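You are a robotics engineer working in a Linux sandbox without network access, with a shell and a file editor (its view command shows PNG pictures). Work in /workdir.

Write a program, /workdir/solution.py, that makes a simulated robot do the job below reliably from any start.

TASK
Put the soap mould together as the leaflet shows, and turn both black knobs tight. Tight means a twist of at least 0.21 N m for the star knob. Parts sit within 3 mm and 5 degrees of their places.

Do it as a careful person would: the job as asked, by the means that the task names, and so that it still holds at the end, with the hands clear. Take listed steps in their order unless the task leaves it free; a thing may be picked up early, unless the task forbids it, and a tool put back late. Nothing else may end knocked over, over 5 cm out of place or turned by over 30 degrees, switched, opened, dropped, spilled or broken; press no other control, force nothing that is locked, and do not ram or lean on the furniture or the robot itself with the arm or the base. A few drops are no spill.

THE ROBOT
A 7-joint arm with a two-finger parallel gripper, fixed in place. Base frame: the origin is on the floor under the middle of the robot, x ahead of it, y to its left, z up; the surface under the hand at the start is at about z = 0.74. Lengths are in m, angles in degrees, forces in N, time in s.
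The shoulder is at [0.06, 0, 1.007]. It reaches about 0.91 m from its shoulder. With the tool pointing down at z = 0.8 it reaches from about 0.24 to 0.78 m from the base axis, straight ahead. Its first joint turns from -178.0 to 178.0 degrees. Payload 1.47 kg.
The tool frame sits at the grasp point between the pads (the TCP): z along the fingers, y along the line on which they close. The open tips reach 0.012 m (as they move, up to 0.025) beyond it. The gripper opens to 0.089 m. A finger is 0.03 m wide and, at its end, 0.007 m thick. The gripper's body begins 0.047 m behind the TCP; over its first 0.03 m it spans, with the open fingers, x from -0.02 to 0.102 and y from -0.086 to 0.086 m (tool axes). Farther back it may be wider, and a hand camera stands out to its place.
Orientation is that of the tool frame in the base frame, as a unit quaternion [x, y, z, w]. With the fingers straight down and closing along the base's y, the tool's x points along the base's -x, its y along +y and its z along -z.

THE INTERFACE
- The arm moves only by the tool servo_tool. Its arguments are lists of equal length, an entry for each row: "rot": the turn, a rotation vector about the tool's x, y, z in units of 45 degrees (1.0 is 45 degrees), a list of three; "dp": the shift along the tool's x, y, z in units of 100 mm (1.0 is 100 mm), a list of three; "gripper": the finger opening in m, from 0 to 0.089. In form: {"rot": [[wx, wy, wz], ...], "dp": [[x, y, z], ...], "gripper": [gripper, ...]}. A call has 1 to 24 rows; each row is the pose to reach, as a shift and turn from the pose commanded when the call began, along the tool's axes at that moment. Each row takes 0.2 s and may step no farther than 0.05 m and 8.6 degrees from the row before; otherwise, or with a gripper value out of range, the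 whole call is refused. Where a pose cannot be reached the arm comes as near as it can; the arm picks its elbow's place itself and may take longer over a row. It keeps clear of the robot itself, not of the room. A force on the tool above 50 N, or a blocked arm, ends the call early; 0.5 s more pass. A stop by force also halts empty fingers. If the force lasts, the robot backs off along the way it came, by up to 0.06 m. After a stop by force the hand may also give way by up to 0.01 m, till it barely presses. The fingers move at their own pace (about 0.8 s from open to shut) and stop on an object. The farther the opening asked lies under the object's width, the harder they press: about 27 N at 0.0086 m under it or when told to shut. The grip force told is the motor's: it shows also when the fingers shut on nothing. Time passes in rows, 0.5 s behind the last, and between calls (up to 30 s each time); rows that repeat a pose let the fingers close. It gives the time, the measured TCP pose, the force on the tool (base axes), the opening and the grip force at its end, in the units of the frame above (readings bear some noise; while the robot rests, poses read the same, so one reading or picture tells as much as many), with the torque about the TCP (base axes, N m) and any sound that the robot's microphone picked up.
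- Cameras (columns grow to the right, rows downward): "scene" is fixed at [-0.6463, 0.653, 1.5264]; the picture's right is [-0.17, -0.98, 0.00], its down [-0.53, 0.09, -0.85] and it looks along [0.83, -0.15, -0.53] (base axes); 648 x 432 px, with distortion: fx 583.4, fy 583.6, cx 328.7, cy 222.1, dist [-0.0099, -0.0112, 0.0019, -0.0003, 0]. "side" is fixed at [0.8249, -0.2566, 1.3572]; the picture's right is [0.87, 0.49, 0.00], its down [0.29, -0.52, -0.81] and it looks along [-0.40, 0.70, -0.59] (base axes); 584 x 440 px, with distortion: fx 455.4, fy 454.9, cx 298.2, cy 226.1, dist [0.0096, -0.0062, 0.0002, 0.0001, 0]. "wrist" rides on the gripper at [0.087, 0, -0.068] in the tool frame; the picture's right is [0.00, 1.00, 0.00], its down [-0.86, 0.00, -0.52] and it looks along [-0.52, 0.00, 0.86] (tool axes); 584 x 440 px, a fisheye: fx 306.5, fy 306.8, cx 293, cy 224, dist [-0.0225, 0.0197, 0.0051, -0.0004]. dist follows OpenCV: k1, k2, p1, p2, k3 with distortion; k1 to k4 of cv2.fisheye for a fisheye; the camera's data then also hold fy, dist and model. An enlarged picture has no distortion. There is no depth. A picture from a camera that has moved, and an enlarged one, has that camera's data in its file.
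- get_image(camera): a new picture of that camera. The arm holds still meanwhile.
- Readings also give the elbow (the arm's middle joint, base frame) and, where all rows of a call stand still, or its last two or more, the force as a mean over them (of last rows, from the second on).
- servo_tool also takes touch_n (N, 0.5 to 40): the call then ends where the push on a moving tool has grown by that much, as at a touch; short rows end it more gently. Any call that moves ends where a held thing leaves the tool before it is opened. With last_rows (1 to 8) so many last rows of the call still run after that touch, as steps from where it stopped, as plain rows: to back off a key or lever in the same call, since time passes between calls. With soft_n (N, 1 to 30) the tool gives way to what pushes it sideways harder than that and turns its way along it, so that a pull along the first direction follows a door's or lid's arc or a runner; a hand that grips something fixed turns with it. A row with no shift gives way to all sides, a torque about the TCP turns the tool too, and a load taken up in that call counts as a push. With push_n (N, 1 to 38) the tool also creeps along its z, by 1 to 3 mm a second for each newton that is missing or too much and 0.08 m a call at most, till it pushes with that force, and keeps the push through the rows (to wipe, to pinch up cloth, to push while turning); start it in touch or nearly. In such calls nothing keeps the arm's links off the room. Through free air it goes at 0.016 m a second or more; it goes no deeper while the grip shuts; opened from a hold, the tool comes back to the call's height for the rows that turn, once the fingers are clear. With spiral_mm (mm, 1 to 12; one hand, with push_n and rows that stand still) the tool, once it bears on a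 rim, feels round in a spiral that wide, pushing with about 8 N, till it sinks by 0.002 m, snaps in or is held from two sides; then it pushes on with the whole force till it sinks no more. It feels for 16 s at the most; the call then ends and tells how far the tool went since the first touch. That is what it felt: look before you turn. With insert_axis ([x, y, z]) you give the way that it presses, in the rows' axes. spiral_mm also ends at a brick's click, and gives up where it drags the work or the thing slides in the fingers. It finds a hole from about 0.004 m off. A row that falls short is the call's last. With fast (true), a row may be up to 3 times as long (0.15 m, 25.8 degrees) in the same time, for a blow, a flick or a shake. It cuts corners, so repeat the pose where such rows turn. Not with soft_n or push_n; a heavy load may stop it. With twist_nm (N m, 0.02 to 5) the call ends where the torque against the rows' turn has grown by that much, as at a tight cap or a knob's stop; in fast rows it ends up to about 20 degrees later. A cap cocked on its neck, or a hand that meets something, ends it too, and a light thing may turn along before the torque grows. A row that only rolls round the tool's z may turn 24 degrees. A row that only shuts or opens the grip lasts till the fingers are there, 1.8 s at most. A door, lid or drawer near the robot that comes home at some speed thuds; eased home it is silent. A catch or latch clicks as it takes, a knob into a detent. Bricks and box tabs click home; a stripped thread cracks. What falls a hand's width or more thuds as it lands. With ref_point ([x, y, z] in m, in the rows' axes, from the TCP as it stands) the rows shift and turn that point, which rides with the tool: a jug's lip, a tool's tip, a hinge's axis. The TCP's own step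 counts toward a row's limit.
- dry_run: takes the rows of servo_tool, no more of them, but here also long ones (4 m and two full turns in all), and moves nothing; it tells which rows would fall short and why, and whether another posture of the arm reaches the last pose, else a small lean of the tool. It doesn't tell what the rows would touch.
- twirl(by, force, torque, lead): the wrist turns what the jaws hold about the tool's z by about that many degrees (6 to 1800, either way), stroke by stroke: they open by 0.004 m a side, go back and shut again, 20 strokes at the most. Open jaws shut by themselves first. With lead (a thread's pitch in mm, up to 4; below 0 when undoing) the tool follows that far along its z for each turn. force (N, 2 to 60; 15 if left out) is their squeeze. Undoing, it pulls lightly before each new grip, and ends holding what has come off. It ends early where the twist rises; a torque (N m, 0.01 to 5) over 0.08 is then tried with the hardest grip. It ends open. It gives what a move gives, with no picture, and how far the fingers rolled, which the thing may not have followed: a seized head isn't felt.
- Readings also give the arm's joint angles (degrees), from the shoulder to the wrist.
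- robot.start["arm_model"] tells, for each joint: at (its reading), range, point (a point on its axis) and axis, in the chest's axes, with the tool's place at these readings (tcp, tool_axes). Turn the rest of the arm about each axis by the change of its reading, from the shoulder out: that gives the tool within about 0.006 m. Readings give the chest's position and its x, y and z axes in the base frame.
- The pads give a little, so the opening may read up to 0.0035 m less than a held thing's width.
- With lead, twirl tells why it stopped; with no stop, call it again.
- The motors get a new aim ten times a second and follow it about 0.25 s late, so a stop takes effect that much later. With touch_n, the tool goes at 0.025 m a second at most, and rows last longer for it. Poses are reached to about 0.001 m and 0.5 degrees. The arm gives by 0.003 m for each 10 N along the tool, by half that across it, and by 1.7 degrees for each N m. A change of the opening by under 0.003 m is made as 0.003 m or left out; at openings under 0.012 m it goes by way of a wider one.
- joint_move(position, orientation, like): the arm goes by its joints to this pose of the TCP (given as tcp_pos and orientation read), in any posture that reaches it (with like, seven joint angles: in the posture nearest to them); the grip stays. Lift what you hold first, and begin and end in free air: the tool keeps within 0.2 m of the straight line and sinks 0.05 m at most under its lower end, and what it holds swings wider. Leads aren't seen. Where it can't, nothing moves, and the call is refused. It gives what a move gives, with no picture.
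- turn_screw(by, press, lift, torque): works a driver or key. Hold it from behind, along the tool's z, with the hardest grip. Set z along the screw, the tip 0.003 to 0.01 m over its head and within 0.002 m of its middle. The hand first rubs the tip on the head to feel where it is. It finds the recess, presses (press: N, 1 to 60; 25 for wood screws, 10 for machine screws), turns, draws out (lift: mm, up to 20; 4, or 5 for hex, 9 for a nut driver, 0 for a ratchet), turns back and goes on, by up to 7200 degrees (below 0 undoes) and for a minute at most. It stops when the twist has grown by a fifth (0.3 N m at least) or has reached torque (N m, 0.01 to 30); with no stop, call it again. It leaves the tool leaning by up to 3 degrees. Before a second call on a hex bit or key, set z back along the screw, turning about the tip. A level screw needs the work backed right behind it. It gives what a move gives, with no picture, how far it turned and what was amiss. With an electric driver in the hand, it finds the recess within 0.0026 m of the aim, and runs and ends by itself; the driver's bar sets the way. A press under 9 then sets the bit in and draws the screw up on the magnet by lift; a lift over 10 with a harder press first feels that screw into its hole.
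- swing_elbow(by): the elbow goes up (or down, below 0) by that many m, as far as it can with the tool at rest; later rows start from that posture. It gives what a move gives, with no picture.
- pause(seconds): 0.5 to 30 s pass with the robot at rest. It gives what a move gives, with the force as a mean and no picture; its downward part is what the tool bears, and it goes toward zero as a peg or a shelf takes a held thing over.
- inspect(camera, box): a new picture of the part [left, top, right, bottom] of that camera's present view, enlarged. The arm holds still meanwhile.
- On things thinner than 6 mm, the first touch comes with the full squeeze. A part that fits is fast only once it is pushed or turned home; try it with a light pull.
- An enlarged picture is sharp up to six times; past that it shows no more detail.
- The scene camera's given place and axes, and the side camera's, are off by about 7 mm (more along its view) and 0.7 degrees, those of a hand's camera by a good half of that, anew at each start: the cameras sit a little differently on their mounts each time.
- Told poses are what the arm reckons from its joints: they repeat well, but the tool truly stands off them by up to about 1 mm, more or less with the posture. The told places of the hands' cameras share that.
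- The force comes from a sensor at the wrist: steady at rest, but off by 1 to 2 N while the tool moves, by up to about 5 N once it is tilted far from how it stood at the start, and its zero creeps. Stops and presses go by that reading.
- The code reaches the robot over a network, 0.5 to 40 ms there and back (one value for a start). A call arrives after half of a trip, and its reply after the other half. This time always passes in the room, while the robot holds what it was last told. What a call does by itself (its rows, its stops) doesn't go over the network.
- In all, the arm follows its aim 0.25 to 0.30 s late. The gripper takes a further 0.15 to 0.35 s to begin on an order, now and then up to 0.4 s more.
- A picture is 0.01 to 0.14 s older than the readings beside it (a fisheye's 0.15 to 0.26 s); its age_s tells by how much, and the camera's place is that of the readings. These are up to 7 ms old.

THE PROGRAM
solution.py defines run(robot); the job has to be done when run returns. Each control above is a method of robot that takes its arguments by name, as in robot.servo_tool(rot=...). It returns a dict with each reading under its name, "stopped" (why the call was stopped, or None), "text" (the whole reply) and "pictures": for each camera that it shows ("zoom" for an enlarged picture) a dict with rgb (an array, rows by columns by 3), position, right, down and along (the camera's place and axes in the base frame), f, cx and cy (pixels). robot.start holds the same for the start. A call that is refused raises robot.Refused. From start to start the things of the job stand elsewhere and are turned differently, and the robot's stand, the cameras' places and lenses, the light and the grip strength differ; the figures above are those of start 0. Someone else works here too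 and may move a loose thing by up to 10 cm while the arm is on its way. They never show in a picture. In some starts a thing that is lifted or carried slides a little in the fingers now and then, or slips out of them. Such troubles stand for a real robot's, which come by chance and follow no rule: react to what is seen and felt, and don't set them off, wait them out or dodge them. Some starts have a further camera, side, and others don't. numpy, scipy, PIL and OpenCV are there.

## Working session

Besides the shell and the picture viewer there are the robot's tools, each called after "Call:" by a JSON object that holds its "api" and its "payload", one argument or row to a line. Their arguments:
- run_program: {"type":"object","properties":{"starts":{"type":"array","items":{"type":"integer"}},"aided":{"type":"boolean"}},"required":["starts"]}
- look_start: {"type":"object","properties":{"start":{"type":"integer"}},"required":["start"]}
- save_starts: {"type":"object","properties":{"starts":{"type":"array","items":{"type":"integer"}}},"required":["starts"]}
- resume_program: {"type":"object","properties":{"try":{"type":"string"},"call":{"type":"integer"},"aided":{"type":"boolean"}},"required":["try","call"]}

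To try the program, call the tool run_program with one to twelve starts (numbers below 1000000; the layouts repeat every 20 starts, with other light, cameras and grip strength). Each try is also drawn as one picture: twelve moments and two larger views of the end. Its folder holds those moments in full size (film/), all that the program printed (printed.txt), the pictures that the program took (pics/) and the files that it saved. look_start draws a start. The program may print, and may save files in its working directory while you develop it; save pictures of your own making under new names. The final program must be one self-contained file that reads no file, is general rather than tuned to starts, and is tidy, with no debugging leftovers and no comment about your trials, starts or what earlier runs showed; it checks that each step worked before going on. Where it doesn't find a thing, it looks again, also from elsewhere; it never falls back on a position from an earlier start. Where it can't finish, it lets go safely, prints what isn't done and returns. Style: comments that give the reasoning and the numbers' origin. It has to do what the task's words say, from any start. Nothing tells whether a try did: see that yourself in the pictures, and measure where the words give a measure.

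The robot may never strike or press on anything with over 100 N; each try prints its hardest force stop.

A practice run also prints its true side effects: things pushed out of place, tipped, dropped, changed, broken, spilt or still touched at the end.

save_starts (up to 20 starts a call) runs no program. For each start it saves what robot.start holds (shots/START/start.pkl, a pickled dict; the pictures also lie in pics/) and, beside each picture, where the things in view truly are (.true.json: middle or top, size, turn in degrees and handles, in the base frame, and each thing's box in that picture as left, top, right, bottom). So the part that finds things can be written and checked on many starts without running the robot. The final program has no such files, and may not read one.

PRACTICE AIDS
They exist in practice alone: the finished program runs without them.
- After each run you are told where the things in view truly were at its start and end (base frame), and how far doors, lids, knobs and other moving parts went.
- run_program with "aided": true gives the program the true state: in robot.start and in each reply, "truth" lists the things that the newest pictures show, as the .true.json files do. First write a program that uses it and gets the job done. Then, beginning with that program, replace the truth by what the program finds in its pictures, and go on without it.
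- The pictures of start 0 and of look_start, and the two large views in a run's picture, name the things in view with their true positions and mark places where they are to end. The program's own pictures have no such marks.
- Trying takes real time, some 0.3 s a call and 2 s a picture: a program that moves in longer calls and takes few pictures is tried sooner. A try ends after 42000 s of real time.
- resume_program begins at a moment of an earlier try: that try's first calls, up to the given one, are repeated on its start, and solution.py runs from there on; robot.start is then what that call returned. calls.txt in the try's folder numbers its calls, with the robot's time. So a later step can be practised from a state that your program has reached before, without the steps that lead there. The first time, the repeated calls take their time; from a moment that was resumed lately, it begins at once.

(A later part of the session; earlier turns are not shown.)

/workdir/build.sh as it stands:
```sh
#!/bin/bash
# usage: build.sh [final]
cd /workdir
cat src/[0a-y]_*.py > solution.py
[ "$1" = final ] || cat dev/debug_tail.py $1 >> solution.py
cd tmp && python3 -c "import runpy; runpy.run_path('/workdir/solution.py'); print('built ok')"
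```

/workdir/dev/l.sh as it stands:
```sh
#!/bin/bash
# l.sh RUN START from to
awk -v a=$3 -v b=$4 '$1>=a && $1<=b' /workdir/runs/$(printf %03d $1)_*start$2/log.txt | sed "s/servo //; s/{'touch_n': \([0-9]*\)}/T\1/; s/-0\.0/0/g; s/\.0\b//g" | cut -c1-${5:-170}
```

```bash
cd /workdir && cat src/d_find.py src/f_mould.py src/g_search.py; cat dev/debug_tail.py dev/drop_tail.py dev/sum.py
```

```text
# ---------------------------------------------------------------- finding things without a guess

def body_points(kind):
    """A few points well inside a thing, at which to judge its colour."""
    return np.array([[x, k, k] for x in np.linspace(-0.26, 0.26, 5) for k in (-0.25, 0.25)]) * kind.size


def colour_share(picture, kind, place, others=()):
    points = apply(place, body_points(kind))
    points = points[picture.shows(points, others, 0)]
    if not len(points):
        return 0.0
    return float(picture.likeness(sample(picture.smooth, picture.project(points)[None]), kind.colour).mean())


def outline_guesses(picture, kind, rest, centre, radius, cell, count):
    """Likely poses of a thing that rests as in `rest` but anywhere within `radius` of `centre`.

    The picture is laid out flat at the height of the thing's top face, where that face has its true
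    shape, and the face's outline is slid and turned over the edges of matching direction.
    """
    top = rest[2, 3] + kind.half_extent(rest)[2]
    points, tangents = apply(rest, kind.shape.rows[:, 0]), kind.shape.rows[:, 1] @ rest[:3, :3].T
    chosen = np.flatnonzero(np.abs(points[:, 2] - top) < 1.5 * MM)
    chosen = chosen[np.linspace(0, len(chosen) - 1, 64).astype(int)]
    points, tangents = points[chosen] * (1, 1, 0), tangents[chosen]
    inner = body_points(kind) * (1.7, 1, 1) @ rest[:3, :3].T

    half, border = int(radius / cell), int(np.linalg.norm(points, axis=1).max() / cell) + 2
    y, x = np.mgrid[-half - border:half + border, -half - border:half + border] * cell
    pixels = picture.project(np.stack([centre[0] + x, centre[1] + y, np.full_like(x, top)], -1))
    flat, valid = sample(picture.smooth, pixels), picture.inside(pixels)
    colour = (picture.likeness(flat, kind.colour) * valid).astype(np.float32)
    gx, gy = cv2.Sobel(flat, -1, 1, 0, scale=1 / 8), cv2.Sobel(flat, -1, 0, 1, scale=1 / 8)
    xx, yy, xy = (gx * gx).sum(axis=2), (gy * gy).sum(axis=2), (gx * gy).sum(axis=2)
    strength, direction = np.sqrt(xx + yy), np.degrees(np.arctan2(2 * xy, xx - yy)) / 2
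    strength = valid * strength / (strength + 3 * EDGE_FLOOR)
    layers = [(strength * (np.abs(wrap(direction - 15 * k, 180)) < 16)).astype(np.float32) for k in range(12)]
    layers = [cv2.blur(cv2.dilate(layer, np.ones((2, 2))), (2, 2), anchor=(0, 0)) for layer in layers]

    def shifted(layer, point):
        column, row = border + np.round(point[:2] / cell).astype(int)
        return layer[row:row + 2 * half, column:column + 2 * half]

    best, best_yaw = np.zeros((2, 2 * half, 2 * half), np.float32)
    for yaw in np.arange(0, kind.symmetry if tilt(rest) < 1 else 360, min(6, np.degrees(2.5 / border))):
        spin = turn("z", yaw)
        normals = np.degrees(np.arctan2(tangents[:, 1], tangents[:, 0])) + 90 + yaw
        edges = sum(shifted(layers[int(round(n / 15)) % 12], p) for p, n in zip(apply(spin, points), normals))
        score = edges * sum(shifted(colour, p) for p in apply(spin, inner)) / (len(points) * len(inner))
        best_yaw[score > best] = yaw
        best = np.maximum(best, score)
    rows, columns = np.nonzero((best == cv2.dilate(best, np.ones((5, 5)))) & (best > 0.12))
    order = np.argsort(-best[rows, columns])[:count]
    return [shift(centre[0] + (c - half) * cell, centre[1] + (r - half) * cell) @ turn("z", best_yaw[r, c]) @ rest
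            for r, c in zip(rows[order], columns[order])]


def overlap(kind, a, b):
    """Whether two poses of a thing are the same find."""
    return bool(np.all(np.abs((inverse(a) @ b)[:3, 3]) < np.maximum(0.8 * kind.size, 0.02)))


def find(picture, kind, rest, centre, radius, slack, others=(), cell=1.5 * MM, count=10):
    """Separate fits of a kind of thing in a picture, the best first."""
    fits = [fit(picture, kind.shape, guess, slack, 3 * cell, others)
            for guess in outline_guesses(picture, kind, rest, centre, radius, cell, count)]
    kept = []
    for found in sorted(fits, key=lambda f: -f.share):
        if (found.count >= 40 and colour_share(picture, kind, found.place, others) > 0.5
                and not any(overlap(kind, other.place, found.place) for other in kept)):
            kept.append(found)
    return kept


# ---------------------------------------------------------------- the mould

# Shares of its edges that a thing must show. Clutter alone gives up to about 0.55, so the lowest
# serves only where the thing's place is already known.
FAINT, LIKELY, SURE = 0.4, 0.6, 0.7


class Mould:
    """The plate's pose, and the parts that are known to sit in it."""

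    def __init__(self, arm):
        self.arm = arm
        self.place = None
        self.parts = {}

    def shape(self, without=None):
        shape = plate_shape()
        for step, seat in self.parts.items():
            if step is not without:
                shape.add_shape(step.kind.shape, seat)
        return shape

    def scenery(self, without=None):
        return [(self.shape(without), self.place)]

    def spots(self):
        """Where the mould may be: where it was, where the fixed cameras see it, all round the robot."""
        if self.place is not None:
            yield self.place[:3, 3]
        found = []
        for name in set(self.arm.robot.start["pictures"]) - {"wrist"}:
            picture = Picture(self.arm.robot.get_image(camera=name)["pictures"][name])
            found += self.find_in(picture, (0.3, 0.0), 0.7, 3 * MM)
        yield from (f.place[:3, 3] for f in sorted(found, key=lambda f: -f.share))
        for angle in (30, 0, 60, -30, 90, -60, -90):
            yield apply(shift(*SHOULDER_AT[:2]) @ turn("z", angle), (0.5, 0, TABLE))

    def find_in(self, picture, spot, radius, cell=2 * MM):
        """The best fit of the mould, if it is good. Where the mould was before, a part may lie across it."""
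        kind = Kind("mould", PLATE.size / MM, lambda size: self.shape(), any_colour) if self.parts else PLATE
        found = find(picture, kind, shift(z=TABLE + PLATE_TOP), spot, radius, (10, 10, 10, 1.5, 1.5, 3), (), cell, 5)
        return [f for f in found[:1]
                if f.share > (FAINT if self.parts and near(f.place, self.place, 5 * MM, 181) else LIKELY)]

    def set_level(self, place):
        """Take a fit as the plate's pose, flat on the table and with the same end forward as before."""
        yaw = heading(place)
        if self.place is not None:
            yaw = heading(self.place) + wrap(yaw - heading(self.place), 180)
        self.place = shift(*place[:2, 3], TABLE + PLATE_TOP) @ turn("z", yaw)

    def seek(self):
        for spot in self.spots():
            for side in (0, 60):
                found = self.find_in(self.arm.view(spot, 0.36, side), spot, 0.22)
                if found:
                    self.set_level(found[0].place)
                    return
        raise GiveUp("the plate is not in sight")

    def calibrate_camera(self):
        """Find how the hand's camera really sits (some 4 mm and 0.4 degrees off what is told).

        With the right mount, the plate comes out level and in one place from every side.
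        """
        views = []
        for side, pitch in ((100, 0), (50, 25), (0, 0), (-50, 25), (-100, 0)):
            picture = self.arm.view(self.place[:3, 3], 0.27, side, pitch)
            for found in self.find_in(picture, self.place[:3, 3], 0.12)[:1]:
                place = found.place @ turn("z", 180 * round(heading(inverse(self.place) @ found.place) / 180))
                views.append((picture.told, inverse(picture.camera) @ place))

        def plate_of(x):
            return self.place @ from_vector(np.r_[x[6:9], 0, 0, x[9]])

        def errors(x):
            # In units of what is to be expected: the arm errs by 0.5 mm and 0.15 degrees.
            apart = [to_vector(inverse(plate_of(x)) @ told @ from_vector(x[:6]) @ seen) for told, seen in views]
            return np.r_[np.ravel(apart / np.repeat([0.5 * MM, np.radians(0.15)], 3)),
                         x[:3] / (6 * MM), x[3:6] / np.radians(0.7), x[8] / MM]

        if len(views) < 4:
            return False
        solution = least_squares(errors, np.zeros(10), x_scale=1e-3, loss="soft_l1")
        if np.abs(solution.fun).max() > 6:
            return False
        self.arm.mount, self.place = from_vector(solution.x[:6]), plate_of(solution.x)
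        return True

    def track(self, picture, others, enough=LIKELY):
        """Measure the mould afresh. False if it isn't where it was."""
        found = refit(picture, self.shape(), self.place, (3, 3, 0.5, 0.05, 0.05, 1), others)
        if found.share > enough:
            self.place = found.place
        return found.share > enough

    def shows_seated(self, picture, step):
        """Whether the part is seen within 2.5 mm and 3 degrees of its seat (the task allows 3 and 5)."""
        kind, seat = step.kind, self.place @ step.seat
        slack = (0.7, 0.7, 1.9, 0.5, 0.5, 10) if kind is KNOB else (1.9, 1.9, 1.9, 1, 1, 1)
        others = self.scenery(without=step)
        found = self.arm.measure(picture, kind, seat, slack, others)
        if (found.share < LIKELY or found.count < 40 or colour_share(picture, kind, found.place, others) < 0.3
                or not near(found.place, seat, 2.5 * MM, 180 if kind is KNOB else 3)):
            return False
        x, y, _ = (inverse(self.place) @ found.place)[:3, 3]
        self.parts[step] = pose((x, y, step.seat[2, 3]), step.seat[:3, :3])
        return True

    def check(self, steps):
        """Look at these parts, from up to four sides; those that no view shows seated count as missing."""
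        enough = LIKELY
        for side in (None, 0, 70, -70, 30):
            picture = self.arm.look() if side is None else self.arm.view(self.place[:3, 3], 0.27, side, 5)
            unsure = [(step.kind.shape, self.place @ step.seat) for step in steps if step not in self.parts]
            if self.track(picture, unsure, enough):
                steps = [step for step in steps if not self.shows_seated(picture, step)]
            elif side is not None:
                self.seek()
                enough = FAINT
            if not steps:
                return
        for step in steps:
            self.parts.pop(step, None)

    def holds(self, kind, place):
        """Whether a find is just a part that is already seated."""
        return any(step.kind is kind and overlap(kind, self.place @ seat, place) for step, seat in self.parts.items())


# ---------------------------------------------------------------- the loose parts

FALLEN = (6, 6, 6, 12, 6, 6)  # slack of a board that may lie anyhow


def ready_slack(kind):
    """Boards and knobs wait level on their trays; the bar may lie aslant on a rim."""
    return (5, 5, 7, 8, 3, 3) if kind is BAR else (5, 5, 3, 1, 0.5, 10 if kind is KNOB else 3)


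def rests(kind, fallen):
    """The ways a part may rest, each with its slack."""
    level = np.eye(4)
    if not fallen:
        return [(kind.resting(level, TABLE + (8 * MM if kind is BAR else TRAY_FLOOR)), ready_slack(kind))]
    # On a tray or the table, on the plate or the trays' clips, part way up the boards, and on top of them.
    heights = TABLE + np.array([3 * MM, PLATE_TOP, PLATE_TOP + SLOT_DEPTH, PLATE_TOP + SHOULDER])
    if kind is KNOB:
        heights[2] = TABLE + PLATE_TOP + BAR_TOP + THREAD / 2
    poses = [kind.resting(level, height) for height in heights]
    if kind in BOARDS:
        poses += [kind.resting(turn("x", 90), height) for height in heights]
        poses.append(kind.resting(turn("y", 90), heights[0]))
    return [(rest, (6, 6, 6, 4, 4, 10) if kind is KNOB else FALLEN) for rest in poses]


class Finder:
    """Looks for loose parts with the hand's camera."""

    def __init__(self, arm, mould):
        self.arm, self.mould = arm, mould
        self.finds = []  # kind and pose of each part as it was found

    def spots(self, kind):
        """Where to look: where such a part was first found, to both sides of the plate, then farther round it."""
        yield from [place[:3, 3] for other, place in self.finds if other is kind][:1]
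        middle = self.mould.place[:3, 3]
        out = outward(middle)
        side = np.cross(UP, out) * (1 if kind in (SIDE, BAR) else -1)
        for across, ahead in ((0.29, -0.02), (0.3, 0.1), (0.3, -0.17), (0.08, -0.05), (0.45, -0.1)):
            yield from (middle + way * across * side + ahead * out for way in (1, -1))

    def hints(self, picture, kind, spot, fallen):
        """The best few fits of a part that is not yet in the mould, each with its slack; low ones come first."""
        hints = [(found, slack) for rest, slack in rests(kind, fallen)
                 for found in find(picture, kind, rest, spot, 0.24, slack, self.mould.scenery())]
        kept = []
        for found, slack in sorted(hints, key=lambda hint: hint[0].place[2, 3] - hint[0].share):
            if (found.share > (FAINT if fallen else 0.55) and not self.mould.holds(kind, found.place)
                    and not any(overlap(kind, other.place, found.place) for other, _ in kept)):
                kept.append((found, slack))
        return kept[:4]

    def search_at(self, kind, spot, fallen):
        """A doubtful find gets more looks: enlarged for a knob, else nearer and from either side of it."""
        overview = self.arm.view(spot, 0.38)
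        for found, slack in self.hints(overview, kind, spot, fallen):
            doubtful = kind is not KNOB and (fallen or found.share < SURE + 0.03)
            aside = 0.07 * unit(np.cross(UP, found.place[:3, 0] + found.place[2, 0] * found.place[:3, 2]))
            for way in (1, -1) if doubtful else (0,):
                picture = self.arm.view(found.place[:3, 3] + way * aside, 0.27) if way else overview
                found = self.arm.measure(picture, kind, found.place, slack, self.mould.scenery())
                if found.share < (0.8 if kind is KNOB else LIKELY + 0.05) or self.mould.holds(kind, found.place):
                    break
            else:
                self.finds.append((kind, found.place))
                return found.place, slack
        return None

    def search(self, kind, lost_at=None):
        """A loose part's pose and slack. One that was lost comes first: it may lie in the next one's way."""
        spots = list(self.spots(kind))
        tries = [(spot, fallen) for fallen in (False, True) for spot in spots]
        if lost_at is not None:
            aside = 0.1 * np.cross(UP, outward(lost_at))
            tries = [(lost_at + way * aside, True) for way in (0, 1, -1)] + tries
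        for spot, fallen in tries:
            found = self.search_at(kind, spot, fallen)
            if found:
                return found
        raise GiveUp(f"no {kind.name} is in sight")


def grid(radius, cell=3 * MM):
    count = round(radius / cell)
    y, x = np.mgrid[-count:count + 1, -count:count + 1] * cell
    return np.stack([x, y, 0 * x], -1)


class Survey:
    """What else stands on the table beside a fallen board, and where there is room to set it down."""

    def __init__(self, finder, board, place):
        mould = finder.mould
        spots = list(finder.spots(None))[:6]
        pictures = [finder.arm.view(spot, 0.38) for spot in spots[::2] + spots[1::2]]
        finds = [(kind, found) for picture, spot in zip(pictures, spots[::2] + spots[1::2])
                 for kind in {step.kind for step in STEPS if step not in mould.parts}
                 for found, _ in finder.hints(picture, kind, spot, False)
                 if found.share > LIKELY + 0.05 and not (kind is board and overlap(kind, place, found.place))]
        self.things = mould.scenery() + [(kind.shape, found.place) for kind, found in finds]

        # The table's edge is not looked for: all that lies between things that stood on it is table.
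        stood = finder.finds + [(PLATE, mould.place)] + [(kind, f.place) for kind, f in finds if f.share > SURE]
        corners = np.vstack([apply(at, 1.1 * kind.shape.corners()) for kind, at in stood])
        self.ground = grid(0.55) + (*mould.place[:2, 3], TABLE + TRAY_FLOOR)
        table = Delaunay(corners[:, :2]).find_simplex(self.ground[..., :2]) >= 0

        views, plain = np.zeros((2, table.sum()))
        for picture in pictures:
            light = sample(picture.smooth, picture.project(self.ground))[..., 1]
            seen = picture.shows(self.ground[table], self.things + [(board.shape, place)])
            seen &= np.linalg.norm(self.ground[table] - picture.camera[:3, 3], axis=1) < 0.48
            views += seen
            plain += seen & (cv2.morphologyEx(light, cv2.MORPH_GRADIENT, np.ones((2, 2))) < 0.1 * light)[table]
        # 1 where it is bare, 0 at clips, rims and beyond, and far less where a part stands.
        self.bare = np.zeros(table.shape)
        self.bare[table] = np.where(views, plain > 0.7 * views, -100)

    def places(self, kind, rest, needed):
        """Poses like `rest` at which that share of the footprint, with 6 mm round it, is bare; and the share."""
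        for yaw in range(0, 360, 10):
            foot = np.all(np.abs(apply(turn("z", -yaw), grid(0.12))) < kind.half_extent(rest) + 6 * MM, axis=-1)
            shares = cv2.filter2D(self.bare, -1, foot / foot.sum())
            cells = np.argwhere(shares > needed)
            for row, column in cells[::len(cells) // 25 + 1]:
                yield shift(*self.ground[row, column, :2]) @ turn("z", yaw) @ rest, shares[row, column]




# ======== dev logging (not part of the final program)
import pickle as _pk, sys as _sys, traceback as _tb
np.set_printoptions(suppress=True, linewidth=200, precision=1)
_log = open('log.txt', 'w', buffering=1); _n = [0]; _fits = []; _known = {}; _truths = {}
def _vec(a): v = to_vector(a); return np.r_[v[:3] * 1000, np.degrees(v[3:])]
def _s(v): return '[' + ' '.join(f'{x:.1f}' for x in v) + ']'
def _isjob(f): return any(isinstance(f.f_locals.get('self'), c) for c in (Job, Mould, Finder, Survey))
def _who():
    f = _sys._getframe(2); names = []
    while f:
        if _isjob(f): names.append(f.f_code.co_name)
        f = f.f_back
    return '<'.join(n for n in names[:2] if n not in ('assemble', 'attempt'))
def _truth(r):
    if r.get('truth'): _truths[_n[0]] = r['truth']
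    T = r.get('truth') or []
    for t in (T['things'] if isinstance(T, dict) else T):
        if 'centre' not in t: continue
        c = np.array(t['centre']); K = _known.setdefault(t['name'], [])
        if np.linalg.norm(c - r['tcp_pos']) < 0.06 and r['grasp_force'] > 5: continue
        if not any(np.linalg.norm(c - k) < 0.0025 for k in K):
            K.append(c)
            if _n[0]: print(_n[0], '  TRUE', t['name'], _s(c * 1000), t.get('yaw'), t.get('tilt'), file=_log)
class _Spy:
    def __init__(s, r): s._r = r; s.start = r.start; s.Refused = r.Refused; _truth(r.start); s.last = r.start
    def __getattr__(s, name):
        def call(**kw):
            r = getattr(s._r, name)(**kw); _n[0] += 1
            who = _who()
            if 'tcp_pos' in r: s.last = r
            if name in ('get_image', 'inspect'): _truth({**s.last, **r})
            elif 'tcp_pos' in r:
                extra = [l for l in r['text'].split('\n') if l.split(':')[0] not in ('clock','tcp_pos','orientation','wrist_force','mean force','ft_torque','gripper_width','grasp_force','joint angles','elbow','chest position','chest axes','stops so far') and not l.startswith('joints allow')]
                extra = ' | '.join(extra).replace("the force on the tool changed by as much as was asked; the commanded pose now lies on the row's line, as far along as the tool got", 'TOUCH')
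                print(_n[0], 'M', who, name[:5], len(kw.get('dp', [])), {k: v for k, v in kw.items() if k not in ('rot', 'dp', 'gripper')} or '', f"t{r['clock']:.0f}", _s(np.array(r['tcp_pos']) * 1000), 'F', _s(r.get('mean force', r['wrist_force'])), f"Tz{r['ft_torque'][2]} w{r['gripper_width']*1000:.1f} g{r['grasp_force']:.0f} j{r['joint angles'][2]:.0f}/{r['joint angles'][6]:.0f}", '!! ' + extra if extra else '', file=_log)
            return r
        return call
_job = []; _init0 = Job.__init__
def _init(self, robot): _job.append(self); _init0(self, robot)
Job.__init__ = _init
_refit0, _find0 = refit, find
_names = {id(k.shape): k.name for k in list(globals().values()) if isinstance(k, Kind)}
def _keep(p, shape, place): _fits.append((_n[0], _names.get(id(shape), 'plate'), place, p.camera, p.lens, [(s.boxes, q) for s, q in p.hidden_by], None if id(shape) in _names else dict(_job[0].mould.parts.items() and [(STEPS.index(k), v) for k, v in _job[0].mould.parts.items()])))
def refit(picture, shape, guess, *a, **k):
    f = _refit0(picture, shape, guess, *a, **k)
    if True:
        print(_n[0], '  fit', _who(), _names.get(id(shape), 'mould'), f'{f.share:.2f} n{f.count} d', _s(_vec(inverse(guess) @ f.place)), '@', _s(f.place[:3, 3] * 1000), f'{heading(f.place):.1f}', file=_log); _keep(picture, shape, f.place)
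    return f
def find(picture, kind, *a, **k):
    F = _find0(picture, kind, *a, **k)
    print(_n[0], '  find', _who(), kind.name, *[f'{f.share:.2f} n{f.count}{_s(f.place[:3, 3] * 1000)}{heading(f.place):.0f}/{tilt(f.place):.0f}' for f in F[:3]], file=_log)
    for f in F[:3]: _keep(picture, kind.shape, f.place)
    return F
_print = print
def print(*a, file=None, **k):
    if file is None: _print(_n[0], 'PRINT', *a, file=_log)
    else: _print(*a, file=file)
_lower0 = Job.lower
def _lower(self, goal, *a):
    n = _n[0]; ok = _lower0(self, goal, *a); print('PUT', ok, 'calls', _n[0] - n, _s(_vec(inverse(goal) @ self.arm.tool)[:3])); return ok
Job.lower = _lower
_sv0 = Survey.__init__
def _sv(self, *a):
    _sv0(self, *a); _pk.dump((self.bare, edge_points(self.things), self.ground[0, 0]), open(f'survey{_n[0]}.pkl', 'wb'))
Survey.__init__ = _sv
_sd0 = Job.set_down
def _sd(self, kind, grip, target):
    print('NOTE set_down', _s(target[:3, 3] * 1000), 'hand', _s(hand_angles(target @ grip)), f'az {azimuth(target[:3, 3]):.0f}'); return _sd0(self, kind, grip, target)
Job.set_down = _sd
_run0 = run
def run(robot):
    try: _run0(_Spy(robot))
    except Exception: _print('EXC', _tb.format_exc()[-400:], file=_log); _print(_tb.format_exc()[-100:])
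    finally: _pk.dump(_fits, open('fits.pkl', 'wb')); _pk.dump(_truths, open('truths.pkl', 'wb'))

# dev: let go of one part somewhere on its carry, to practise the recovery
import zlib as _z
_plan = {}
_WHICH = [0, 1, 2, 3, 4, 5]
_insert0 = Job.insert
def _insert(self, step, grip):
    if not _plan:
        rng = np.random.default_rng(_z.crc32(self.robot.start['pictures']['wrist']['rgb'].tobytes()))
        _plan.update(step=int(rng.choice(_WHICH)), at=rng.uniform(0.1, 1), done=False)
    if STEPS.index(step) == _plan['step'] and not _plan['done']:
        _plan['done'] = True
        arm = self.arm
        path = arm.route(raised(self.mould.place @ self.way_round(step, grip) @ grip))
        arm.follow(path[:max(1, int(_plan['at'] * len(path)))])
        print('NOTE drop', step.kind.name, _plan)
        arm.set_opening(arm.opening + 0.004); arm.asked = 0.0
    _insert0(self, step, grip)
Job.insert = _insert
_left0 = Job.left_to_do
Job.left_to_do = lambda self: [s for s in _left0(self) if not _plan or STEPS.index(s) <= _plan['step'] + (_plan['step'] in (0, 2, 4, 7))]
# usage: sum.py RUNNO  -> compact per-start summary
import sys,glob,re,numpy as np
for d in sorted(glob.glob(f'/workdir/runs/{int(sys.argv[1]):03d}_*'),key=lambda d:int(re.findall(r'start(\d+)',d)[0])):
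    L=open(d+'/log.txt').read().split('\n'); lo={}
    out=[]
    for l in L:
        m=re.match(r'(\d+)   fit (\S*) (.*?) (\d\.\d\d) n(\d+)',l)
        if m:
            k=(m[2].split('<')[-1][:4]+':'+m[3][:4]); 
            if float(m[4])<lo.get(k,(9,))[0]: lo[k]=(float(m[4]),m[1])
        if m and 'held' in m[2]:
            v=[float(x) for x in re.search(r'd \[(.*?)\]',l)[1].split()]
            if max(abs(v[0]),abs(v[2]),abs(v[4]))>2: out.append('   SLIDE '+l[:90])
        if re.search('Trouble|Stopped|PUT False|FAILED|GiveUp:|Error|Refused|NOTE',l) or ('!!' in l and 'TOUCH' not in l and 'rolled' not in l and ' swing ' not in l): out.append('   '+re.sub(r'\{.*?\}','',l)[:260])
    puts=[l for l in L if 'PRINT PUT' in l]
    print(d.split('/')[-1],'DONE' if 'is together' in L[-2] else 'NOT DONE','puts',''.join(re.search(r'calls (\d)',l)[1] for l in puts),'low:',*[f'{k}={v[0]}@{v[1]}' for k,v in lo.items() if v[0]<0.72])
    if out: print(*out[:int(sys.argv[2]) if len(sys.argv)>2 else 8],sep='\n')
```

```bash
cd /workdir && mkdir -p bak/src_v4 && cp src/*.py bak/src_v4/ && ./build.sh
```

```text
built ok
```

Call:
{"api": "run_program", "payload": {
  "starts": [31,30,26,11,1,0,3,5,12,13],
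  "aided": true
}}

```text
start 31: the program ran to its end; ended at 690 s after 246 calls; force stops 0; side effects: none; picture: runs/016_start31/film.png
truly, at the start (base frame, m): soap mould plate middle [0.513, -0.015, 0.789], turned 140.0 degrees; mould side board middle [0.474, 0.39, 0.775], turned -14.0 degrees; mould end board middle [0.53, -0.231, 0.772], turned 3.0 degrees; mould divider middle [0.533, -0.287, 0.772], turned 3.0 degrees; mould side board middle [0.456, 0.322, 0.775], turned -14.0 degrees; mould end board middle [0.536, -0.343, 0.772], turned 3.0 degrees; mould divider middle [0.539, -0.399, 0.772], turned 3.0 degrees; wooden clamp bar middle [0.427, 0.207, 0.759], turned 157.0 degrees; star knob middle [0.402, -0.274, 0.754], turned -87.0 degrees; star knob middle [0.407, -0.373, 0.754], turned -87.0 degrees; first soap mould tray middle [0.455, 0.318, 0.749], turned -104.0 degrees
truly, at the end (base frame, m): soap mould plate middle [0.513, -0.015, 0.789], turned 140.0 degrees; mould side board middle [0.542, 0.02, 0.782], turned -40.0 degrees; mould end board middle [0.577, -0.068, 0.785], turned 50.0 degrees; mould divider middle [0.535, -0.032, 0.785], turned 50.0 degrees; mould side board middle [0.485, -0.049, 0.782], turned -40.0 degrees; mould end board middle [0.45, 0.039, 0.785], turned 50.0 degrees; mould divider middle [0.492, 0.003, 0.785], turned 50.0 degrees; wooden clamp bar middle [0.513, -0.014, 0.82], turned 140.0 degrees; star knob middle [0.599, -0.087, 0.836], turned -27.0 degrees; star knob middle [0.427, 0.056, 0.836], turned -28.0 degrees; first soap mould tray middle [0.455, 0.318, 0.749], turned -104.0 degrees; soap mould leaflet middle [0.824, 0.051, 0.873], turned -74.0 degrees; second soap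 mould tray middle [0.484, -0.319, 0.749], turned -87.0 degrees

start 30: the program ran to its end; ended at 704 s after 242 calls; force stops 0; side effects: none; picture: runs/016_start30/film.png
truly, at the start (base frame, m): soap mould plate middle [0.531, 0.077, 0.789], turned -5.0 degrees; mould side board middle [0.438, 0.405, 0.775], turned 3.0 degrees; mould end board middle [0.487, -0.147, 0.772], turned 19.0 degrees; mould divider middle [0.505, -0.2, 0.772], turned 19.0 degrees; mould side board middle [0.442, 0.335, 0.775], turned 3.0 degrees; mould end board middle [0.523, -0.253, 0.772], turned 19.0 degrees; mould divider middle [0.541, -0.306, 0.772], turned 19.0 degrees; wooden clamp bar middle [0.515, 0.233, 0.758], turned -16.0 degrees; star knob middle [0.375, -0.222, 0.754], turned -71.0 degrees; star knob middle [0.407, -0.317, 0.754], turned -71.0 degrees; second soap mould tray middle [0.467, -0.244, 0.749], turned -71.0 degrees; soap mould leaflet middle [0.782, 0.167, 0.873], turned -88.0 degrees
truly, at the end (base frame, m): soap mould plate middle [0.531, 0.077, 0.789], turned -5.0 degrees; mould side board middle [0.528, 0.032, 0.782], turned -5.0 degrees; mould end board middle [0.615, 0.07, 0.785], turned 85.0 degrees; mould divider middle [0.505, 0.08, 0.785], turned 85.0 degrees; mould side board middle [0.535, 0.122, 0.782], turned -5.0 degrees; mould end board middle [0.449, 0.085, 0.785], turned 85.0 degrees; mould divider middle [0.559, 0.074, 0.785], turned 86.0 degrees; wooden clamp bar middle [0.531, 0.077, 0.82], turned -5.0 degrees; star knob middle [0.419, 0.086, 0.836], turned -53.0 degrees; star knob middle [0.642, 0.068, 0.836], turned -51.0 degrees; first soap mould tray middle [0.442, 0.33, 0.749], turned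 -87.0 degrees; soap mould leaflet middle [0.782, 0.167, 0.873], turned -88.0 degrees; second soap mould tray middle [0.467, -0.244, 0.749], turned -71.0 degrees

start 26: the program ran to its end; ended at 683 s after 239 calls; force stops 0; side effects: none; picture: runs/016_start26/film.png
truly, at the start (base frame, m): soap mould plate middle [0.504, 0.382, 0.789], turned 16.0 degrees; mould side board middle [0.239, 0.673, 0.775], turned 32.0 degrees; mould end board middle [0.703, 0.221, 0.772], turned 49.0 degrees; mould divider middle [0.745, 0.184, 0.772], turned 49.0 degrees; mould side board middle [0.276, 0.614, 0.775], turned 32.0 degrees; mould end board middle [0.787, 0.147, 0.772], turned 49.0 degrees; mould divider middle [0.83, 0.111, 0.772], turned 49.0 degrees; wooden clamp bar middle [0.315, 0.55, 0.759], turned 32.0 degrees; star knob middle [0.644, 0.1, 0.754], turned -41.0 degrees; star knob middle [0.719, 0.034, 0.754], turned -41.0 degrees
truly, at the end (base frame, m): soap mould plate middle [0.504, 0.382, 0.789], turned 16.0 degrees; mould side board middle [0.517, 0.339, 0.782], turned 16.0 degrees; mould end board middle [0.424, 0.359, 0.785], turned 106.0 degrees; mould divider middle [0.531, 0.39, 0.785], turned 106.0 degrees; mould side board middle [0.492, 0.426, 0.782], turned 16.0 degrees; mould end board middle [0.584, 0.405, 0.785], turned 106.0 degrees; mould divider middle [0.478, 0.374, 0.785], turned 106.0 degrees; wooden clamp bar middle [0.504, 0.383, 0.82], turned 16.0 degrees; star knob middle [0.611, 0.413, 0.836], turned -31.0 degrees; star knob middle [0.396, 0.351, 0.836], turned -33.0 degrees; soap mould leaflet middle [0.77, 0.521, 0.873], turned -47.0 degrees; second soap mould tray middle [0.734, 0.127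, 0.749], turned -41.0 degrees; first soap mould tray middle [0.278, 0.61, 0.749], turned -58.0 degrees

start 11: the program ran to its end; ended at 677 s after 242 calls; force stops 0; side effects: none; picture: runs/016_start11/film.png
truly, at the start (base frame, m): soap mould plate middle [0.513, -0.015, 0.789], turned 140.0 degrees; mould side board middle [0.474, 0.39, 0.775], turned -14.0 degrees; mould end board middle [0.53, -0.231, 0.772], turned 3.0 degrees; mould divider middle [0.533, -0.287, 0.772], turned 3.0 degrees; mould side board middle [0.456, 0.322, 0.775], turned -14.0 degrees; mould end board middle [0.536, -0.343, 0.772], turned 3.0 degrees; mould divider middle [0.539, -0.399, 0.772], turned 3.0 degrees; wooden clamp bar middle [0.427, 0.207, 0.759], turned 157.0 degrees; star knob middle [0.402, -0.274, 0.754], turned -87.0 degrees; star knob middle [0.407, -0.373, 0.754], turned -87.0 degrees; second soap mould tray middle [0.484, -0.319, 0.749], turned -87.0 degrees
truly, at the end (base frame, m): soap mould plate middle [0.513, -0.016, 0.789], turned 140.0 degrees; mould side board middle [0.542, 0.019, 0.782], turned -40.0 degrees; mould end board middle [0.578, -0.068, 0.785], turned 50.0 degrees; mould divider middle [0.535, -0.032, 0.785], turned 50.0 degrees; mould side board middle [0.485, -0.05, 0.782], turned -40.0 degrees; mould end board middle [0.45, 0.038, 0.785], turned 50.0 degrees; mould divider middle [0.492, 0.003, 0.785], turned 50.0 degrees; wooden clamp bar middle [0.513, -0.016, 0.82], turned 140.0 degrees; star knob middle [0.599, -0.087, 0.836], turned -27.0 degrees; star knob middle [0.427, 0.056, 0.836], turned -29.0 degrees; first soap mould tray middle [0.455, 0.318, 0.749], turned -104.0 degrees; soap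 mould leaflet middle [0.824, 0.051, 0.873], turned -74.0 degrees; second soap mould tray middle [0.484, -0.32, 0.749], turned -87.0 degrees

start 1: the program ran to its end; ended at 744 s after 267 calls; force stops 0; side effects: none; picture: runs/016_start1/film.png
truly, at the start (base frame, m): soap mould plate middle [0.457, 0.417, 0.789], turned -123.0 degrees; mould side board middle [0.186, 0.64, 0.775], turned 38.0 degrees; mould end board middle [0.613, 0.214, 0.772], turned 51.0 degrees; mould divider middle [0.656, 0.178, 0.772], turned 51.0 degrees; mould side board middle [0.229, 0.585, 0.775], turned 38.0 degrees; mould end board middle [0.7, 0.143, 0.772], turned 51.0 degrees; mould divider middle [0.743, 0.107, 0.772], turned 51.0 degrees; wooden clamp bar middle [0.126, 0.679, 0.747], turned -143.0 degrees; star knob middle [0.558, 0.091, 0.754], turned -39.0 degrees; star knob middle [0.635, 0.028, 0.754], turned -39.0 degrees; second soap mould tray middle [0.647, 0.121, 0.749], turned -39.0 degrees
truly, at the end (base frame, m): soap mould plate middle [0.456, 0.417, 0.789], turned -124.0 degrees; mould side board middle [0.419, 0.442, 0.782], turned 56.0 degrees; mould end board middle [0.503, 0.486, 0.785], turned -34.0 degrees; mould divider middle [0.471, 0.44, 0.785], turned -34.0 degrees; mould side board middle [0.494, 0.392, 0.782], turned 56.0 degrees; mould end board middle [0.411, 0.348, 0.785], turned -34.0 degrees; mould divider middle [0.441, 0.394, 0.785], turned -33.0 degrees; wooden clamp bar middle [0.457, 0.418, 0.82], turned 56.0 degrees; star knob middle [0.518, 0.511, 0.836], turned 3.0 degrees; star knob middle [0.395, 0.324, 0.836], turned -4.0 degrees; soap mould leaflet middle [0.716, 0.588, 0.873], turned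 -45.0 degrees; first soap mould tray middle [0.232, 0.581, 0.749], turned -52.0 degrees
truly, parts that move: gift box lid turns from 0 (shut) to 115 (open) degrees: 110 at the start, 110 to 110 on the way, 110 at the end

start 0: the program ran to its end; ended at 700 s after 248 calls; force stops 0; side effects: none; picture: runs/016_start0/film.png
truly, at the start (base frame, m): soap mould plate middle [0.4, 0.4, 0.789], turned 126.0 degrees; mould side board middle [0.143, 0.705, 0.775], turned 49.0 degrees; mould end board middle [0.644, 0.305, 0.772], turned 53.0 degrees; mould divider middle [0.689, 0.271, 0.772], turned 53.0 degrees; mould side board middle [0.196, 0.659, 0.775], turned 49.0 degrees; mould end board middle [0.734, 0.238, 0.772], turned 53.0 degrees; mould divider middle [0.779, 0.205, 0.772], turned 53.0 degrees; wooden clamp bar middle [0.19, 0.56, 0.759], turned 53.0 degrees; star knob middle [0.594, 0.18, 0.754], turned -37.0 degrees; star knob middle [0.675, 0.12, 0.754], turned -37.0 degrees; second soap mould tray middle [0.682, 0.214, 0.749], turned -37.0 degrees
truly, at the end (base frame, m): soap mould plate middle [0.399, 0.4, 0.789], turned 126.0 degrees; mould side board middle [0.436, 0.427, 0.782], turned 126.0 degrees; mould end board middle [0.35, 0.467, 0.785], turned 36.0 degrees; mould divider middle [0.383, 0.422, 0.785], turned 36.0 degrees; mould side board middle [0.363, 0.374, 0.782], turned 126.0 degrees; mould end board middle [0.449, 0.334, 0.785], turned 36.0 degrees; mould divider middle [0.416, 0.378, 0.785], turned 36.0 degrees; wooden clamp bar middle [0.399, 0.4, 0.82], turned 126.0 degrees; star knob middle [0.333, 0.49, 0.836], turned 17.0 degrees; star knob middle [0.466, 0.31, 0.836], turned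 21.0 degrees; first soap mould tray middle [0.199, 0.656, 0.749], turned -41.0 degrees; soap mould leaflet middle [0.675, 0.649, 0.873], turned -47.0 degrees
truly, parts that move: gift box lid turns from 0 (shut) to 115 (open) degrees: 110 at the start, 110 to 110 on the way, 110 at the end

start 3: the program ran to its end; ended at 718 s after 264 calls; force stops 0; side effects: none; picture: runs/016_start3/film.png
truly, at the start (base frame, m): soap mould plate middle [0.489, -0.061, 0.789], turned -170.0 degrees; mould side board middle [0.48, 0.37, 0.775], turned 0.0 degrees; mould end board middle [0.53, -0.21, 0.772], turned 0.0 degrees; mould divider middle [0.53, -0.266, 0.772], turned 0.0 degrees; mould side board middle [0.48, 0.3, 0.775], turned 0.0 degrees; mould end board middle [0.53, -0.322, 0.772], turned 0.0 degrees; mould divider middle [0.53, -0.378, 0.772], turned 0.0 degrees; wooden clamp bar middle [0.387, 0.165, 0.758], turned -148.0 degrees; star knob middle [0.4, -0.245, 0.754], turned -90.0 degrees; star knob middle [0.4, -0.345, 0.754], turned -90.0 degrees; second soap mould tray middle [0.48, -0.295, 0.749], turned -90.0 degrees; soap mould leaflet middle [0.78, 0.0, 0.873], turned -90.0 degrees
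truly, at the end (base frame, m): soap mould plate middle [0.489, -0.061, 0.789], turned -170.0 degrees; mould side board middle [0.481, -0.017, 0.782], turned 10.0 degrees; mould end board middle [0.571, -0.047, 0.785], turned -80.0 degrees; mould divider middle [0.461, -0.067, 0.785], turned -80.0 degrees; mould side board middle [0.497, -0.106, 0.782], turned 10.0 degrees; mould end board middle [0.408, -0.076, 0.785], turned -80.0 degrees; mould divider middle [0.516, -0.057, 0.785], turned -80.0 degrees; wooden clamp bar middle [0.488, -0.061, 0.82], turned -170.0 degrees; star knob middle [0.599, -0.041, 0.836], turned -37.0 degrees; star knob middle [0.378, -0.081, 0.836], turned -46.0 degrees; soap mould leaflet middle [0.78, 0.0, 0.873], turned -90.0 degrees; second soap mould tray middle [0.48, -0.295, 0.749], turned -90.0 degrees; first soap mould tray middle [0.48, 0.295, 0.749], turned -90.0 degrees

start 5: the program ran to its end; ended at 688 s after 244 calls; force stops 0; side effects: none; picture: runs/016_start5/film.png
truly, at the start (base frame, m): soap mould plate middle [0.46, 0.387, 0.789], turned -110.0 degrees; mould side board middle [0.156, 0.633, 0.775], turned 42.0 degrees; mould end board middle [0.589, 0.26, 0.772], turned 43.0 degrees; mould divider middle [0.627, 0.22, 0.772], turned 43.0 degrees; mould side board middle [0.203, 0.581, 0.775], turned 42.0 degrees; mould end board middle [0.666, 0.179, 0.772], turned 43.0 degrees; mould divider middle [0.704, 0.138, 0.772], turned 43.0 degrees; wooden clamp bar middle [0.253, 0.526, 0.759], turned 42.0 degrees; star knob middle [0.518, 0.146, 0.754], turned -47.0 degrees; star knob middle [0.587, 0.073, 0.754], turned -47.0 degrees; second soap mould tray middle [0.611, 0.164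, 0.749], turned -47.0 degrees
truly, at the end (base frame, m): soap mould plate middle [0.459, 0.387, 0.789], turned -110.0 degrees; mould side board middle [0.502, 0.371, 0.782], turned 70.0 degrees; mould end board middle [0.488, 0.464, 0.785], turned -20.0 degrees; mould divider middle [0.47, 0.412, 0.785], turned -20.0 degrees; mould side board middle [0.417, 0.402, 0.782], turned 70.0 degrees; mould end board middle [0.431, 0.308, 0.785], turned -20.0 degrees; mould divider middle [0.451, 0.361, 0.785], turned -20.0 degrees; wooden clamp bar middle [0.46, 0.386, 0.82], turned 70.0 degrees; star knob middle [0.421, 0.282, 0.836], turned -84.0 degrees; star knob middle [0.498, 0.492, 0.836], turned 24.0 degrees; soap mould leaflet middle [0.7, 0.593, 0.873], turned -53.0 degrees; first soap mould tray middle [0.206, 0.578, 0.749], turned -48.0 degrees; second soap mould tray middle [0.611, 0.164, 0.749], turned -47.0 degrees
truly, parts that move: gift box lid turns from 0 (shut) to 115 (open) degrees: 110 at the start, 110 to 110 on the way, 110 at the end

start 12: the program ran to its end; ended at 701 s after 246 calls; force stops 0; side effects: none; picture: runs/016_start12/film.png
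truly, at the start (base frame, m): soap mould plate middle [0.458, 0.305, 0.789], turned -26.0 degrees; mould side board middle [0.214, 0.607, 0.775], turned 43.0 degrees; mould end board middle [0.637, 0.193, 0.772], turned 44.0 degrees; mould divider middle [0.676, 0.153, 0.772], turned 44.0 degrees; mould side board middle [0.262, 0.555, 0.775], turned 43.0 degrees; mould end board middle [0.715, 0.112, 0.772], turned 44.0 degrees; mould divider middle [0.753, 0.072, 0.772], turned 44.0 degrees; wooden clamp bar middle [0.358, 0.529, 0.758], turned -153.0 degrees; star knob middle [0.567, 0.078, 0.754], turned -46.0 degrees; star knob middle [0.637, 0.006, 0.754], turned -46.0 degrees; second soap mould tray middle [0.66, 0.097, 0.749], turned -46.0 degrees
truly, at the end (base frame, m): soap mould plate middle [0.458, 0.305, 0.789], turned -26.0 degrees; mould side board middle [0.477, 0.346, 0.782], turned -26.0 degrees; mould end board middle [0.533, 0.269, 0.785], turned 64.0 degrees; mould divider middle [0.482, 0.294, 0.785], turned 64.0 degrees; mould side board middle [0.438, 0.265, 0.782], turned -26.0 degrees; mould end board middle [0.383, 0.343, 0.785], turned 64.0 degrees; mould divider middle [0.433, 0.318, 0.785], turned 64.0 degrees; wooden clamp bar middle [0.457, 0.305, 0.82], turned 154.0 degrees; star knob middle [0.358, 0.355, 0.836], turned -12.0 degrees; star knob middle [0.558, 0.255, 0.836], turned -10.0 degrees; second soap mould tray middle [0.66, 0.097, 0.749], turned -46.0 degrees; first soap mould tray middle [0.265, 0.552, 0.749], turned -47.0 degrees; soap mould leaflet middle [0.783, 0.483, 0.873], turned -46.0 degrees

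start 13: the program ran to its end; ended at 747 s after 279 calls; force stops 0; side effects: none; picture: runs/016_start13/film.png
truly, at the start (base frame, m): soap mould plate middle [0.336, 0.401, 0.789], turned -124.0 degrees; mould side board middle [0.108, 0.633, 0.775], turned 41.0 degrees; mould end board middle [0.608, 0.241, 0.772], turned 36.0 degrees; mould divider middle [0.641, 0.195, 0.772], turned 36.0 degrees; mould side board middle [0.154, 0.58, 0.775], turned 41.0 degrees; mould end board middle [0.673, 0.15, 0.772], turned 36.0 degrees; mould divider middle [0.706, 0.104, 0.772], turned 36.0 degrees; wooden clamp bar middle [0.069, 0.656, 0.759], turned 40.0 degrees; star knob middle [0.523, 0.137, 0.754], turned -54.0 degrees; star knob middle [0.581, 0.055, 0.754], turned -54.0 degrees; second soap mould tray middle [0.617, 0.142, 0.749], turned -54.0 degrees
truly, at the end (base frame, m): soap mould plate middle [0.336, 0.401, 0.789], turned -124.0 degrees; mould side board middle [0.298, 0.426, 0.782], turned 56.0 degrees; mould end board middle [0.289, 0.332, 0.785], turned -34.0 degrees; mould divider middle [0.32, 0.378, 0.785], turned -34.0 degrees; mould side board middle [0.373, 0.375, 0.782], turned 56.0 degrees; mould end board middle [0.382, 0.469, 0.785], turned -35.0 degrees; mould divider middle [0.351, 0.423, 0.785], turned -34.0 degrees; wooden clamp bar middle [0.336, 0.401, 0.82], turned 56.0 degrees; star knob middle [0.399, 0.494, 0.836], turned -107.0 degrees; star knob middle [0.272, 0.309, 0.836], turned -56.0 degrees; soap mould leaflet middle [0.537, 0.672, 0.873], turned -45.0 degrees; first soap mould tray middle [0.157, 0.576, 0.749], turned -49.0 degrees
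```

```bash
cd /workdir && python3 dev/sum.py 16 && cat runs/016_start*/printed.txt | head -40; ls runs/016_start0; grep -n twirl runs/016_start0/log.txt | cut -c1-420
```

```text
016_start0 DONE puts 331111131 low: sear:side=0.71@45
   SLIDE 80   fit held<take end board 0.82 n93 d [0.0 -0.1 2.7 -0.3 -0.2 -0.5] @ [732.2 237.9 799.5
   SLIDE 124   fit held<take divider 0.87 n62 d [-1.6 0.1 1.3 -0.2 2.2 -0.1] @ [776.5 204.1 799.0] 
016_start1 DONE puts 131111131 low:
   167 PRINT Trouble with the clamp bar: the hand met something beside it.
016_start3 DONE puts 131111131 low: sear:knob=0.49@232 take:knob=0.25@179 chec:knob=0.33@182
   179 PRINT Trouble with the knob: it is no longer where it was.
016_start5 DONE puts 111111131 low: hove:moul=0.68@80
   SLIDE 34   fit held<hover side board 0.96 n177 d [-0.2 0.2 -4.0 -0.1 -0.2 -0.2] @ [500.0 370.2 8
   SLIDE 36   fit held<hover side board 0.96 n177 d [-0.3 0.3 -4.1 -0.0 -0.1 -0.2] @ [500.0 371.3 7
016_start11 DONE puts 311111111 low: chec:side=0.65@65
   SLIDE 76   fit held<take end board 0.92 n92 d [-1.5 -0.5 -2.9 0.3 -0.1 0.5] @ [528.4 -232.5 794.
   SLIDE 78   fit held<hover end board 0.96 n92 d [-1.5 -0.5 -2.7 0.3 -0.1 0.5] @ [577.4 -67.4 897.
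   SLIDE 98   fit held<take end board 0.89 n92 d [-0.9 -0.5 -2.3 0.2 -0.8 0.5] @ [533.9 -344.7 794.
   SLIDE 142   fit held<take divider 0.82 n118 d [-0.3 -0.4 -2.1 0.1 -0.0 0.6] @ [538.6 -400.6 795.
016_start12 DONE puts 111111131 low: chec:divi=0.71@149 chec:knob=0.0@239
   SLIDE 160   fit held<take clamp bar 0.97 n143 d [-0.4 0.4 2.5 -0.0 0.5 -0.0] @ [357.7 529.1 783.
   SLIDE 162   fit held<hover clamp bar 0.94 n144 d [-0.4 0.3 2.7 -0.0 0.8 0.0] @ [457.6 305.7 906.
   SLIDE 164   fit held<hover clamp bar 0.95 n144 d [-0.4 0.3 2.6 -0.0 0.6 0.0] @ [456.3 306.0 852.
016_start13 DONE puts 311111331 low: chec:knob=0.0@231
   SLIDE 162   fit held<take clamp bar 0.96 n147 d [-0.5 0.1 2.3 -0.0 1.5 0.0] @ [68.8 657.1 783.9]
   SLIDE 164   fit held<hover clamp bar 0.96 n149 d [-0.3 0.1 2.2 -0.0 1.4 0.0] @ [336.4 401.3 905.
   226 M insert servo 18  t518 [423.9 425.5 925.1] F [0.4 -0.1 -0.1] Tz0.0 w0.0 g21 j20/3 !! heard: thud | stopped in row 13: the held thing left the tool; the commanded pose is now the measured one
   226 PRINT Trouble with the knob: it slipped out of the fingers.
016_start26 DONE puts 111111131 low:
   SLIDE 27   fit held<take side board 0.98 n171 d [0.2 -0.2 -0.1 -0.2 -4.0 0.3] @ [238.7 673.5 799
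   SLIDE 29   fit held<hover side board 0.94 n171 d [0.1 -0.1 -0.2 -0.1 -4.0 0.3] @ [515.2 338.8 89
   SLIDE 31   fit held<hover side board 0.95 n171 d [0.1 -0.1 -0.2 -0.1 -4.0 0.3] @ [515.6 338.9 79
   SLIDE 137   fit held<take divider 0.98 n98 d [0.3 -0.1 2.1 0.3 -0.3 0.3] @ [745.0 183.6 799.2] 4
   SLIDE 139   fit held<hover divider 0.98 n98 d [0.3 -0.2 2.1 0.2 -0.2 0.4] @ [530.9 390.0 904.5] 
016_start30 DONE puts 311111113 low: hove:moul=0.7@54
016_start31 DONE puts 331111311 low:
calls.txt
film
film.png
fits.pkl
log.txt
pics
printed.txt
solution.py
truths.pkl
258:208 M tighten twirl 0 {'by': 1800, 'force': 20, 'torque': 0.32, 'lead': 1.25} t403 [465.1 309.5 860.1] F [-0.3 -0.0 -0.4] Tz0.0 w46.9 g0 j0/152 !! fingers rolled: 1080.0 | strokes: 7
259:209 M tighten twirl 0 {'by': 1800, 'force': 20, 'torque': 0.32, 'lead': 1.25} t467 [465.6 310.5 857.1] F [-0.1 0.1 -0.2] Tz0.0 w45.9 g0 j-2/161 !! fingers rolled: 910.0 | strokes: 6
260:210 M tighten twirl 0 {'by': 1800, 'force': 20, 'torque': 0.32, 'lead': 1.25} t494 [465.1 309.5 856.5] F [-0.1 0.1 -0.2] Tz0.0 w45.9 g0 j2/124 !! fingers rolled: 152.0 | strokes: 3 | stopped: the twist at the wrist rose to the torque asked for
290:241 M tighten twirl 0 {'by': 1800, 'force': 20, 'torque': 0.32, 'lead': 1.25} t596 [332.5 489.8 860.2] F [-0.4 -0.1 0.2] Tz-0.01 w46.9 g0 j-4/164 !! fingers rolled: 1070.0 | strokes: 7
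291:242 M tighten twirl 0 {'by': 1800, 'force': 20, 'torque': 0.32, 'lead': 1.25} t661 [332.4 490.8 857.9] F [-0.0 0.1 0.3] Tz0.0 w46.9 g0 j-3/165 !! fingers rolled: 900.0 | strokes: 6
292:243 M tighten twirl 0 {'by': 1800, 'force': 20, 'torque': 0.32, 'lead': 1.25} t696 [332.7 490.8 857.6] F [0.1 -0.1 0.3] Tz-0.01 w45.9 g0 j22/17 !! fingers rolled: 195.0 | strokes: 4 | stopped: the twist at the wrist rose to the torque asked for
```

```bash
cd /workdir && dev/l.sh 016 13 222 250 190; echo; dev/l.sh 016 12 236 246 190
```

```text
awk: fatal: cannot open file `/workdir/runs/014_*start13/log.txt' for reading: No such file or directory
awk: fatal: cannot open file `/workdir/runs/014_*start12/log.txt' for reading: No such file or directory
```

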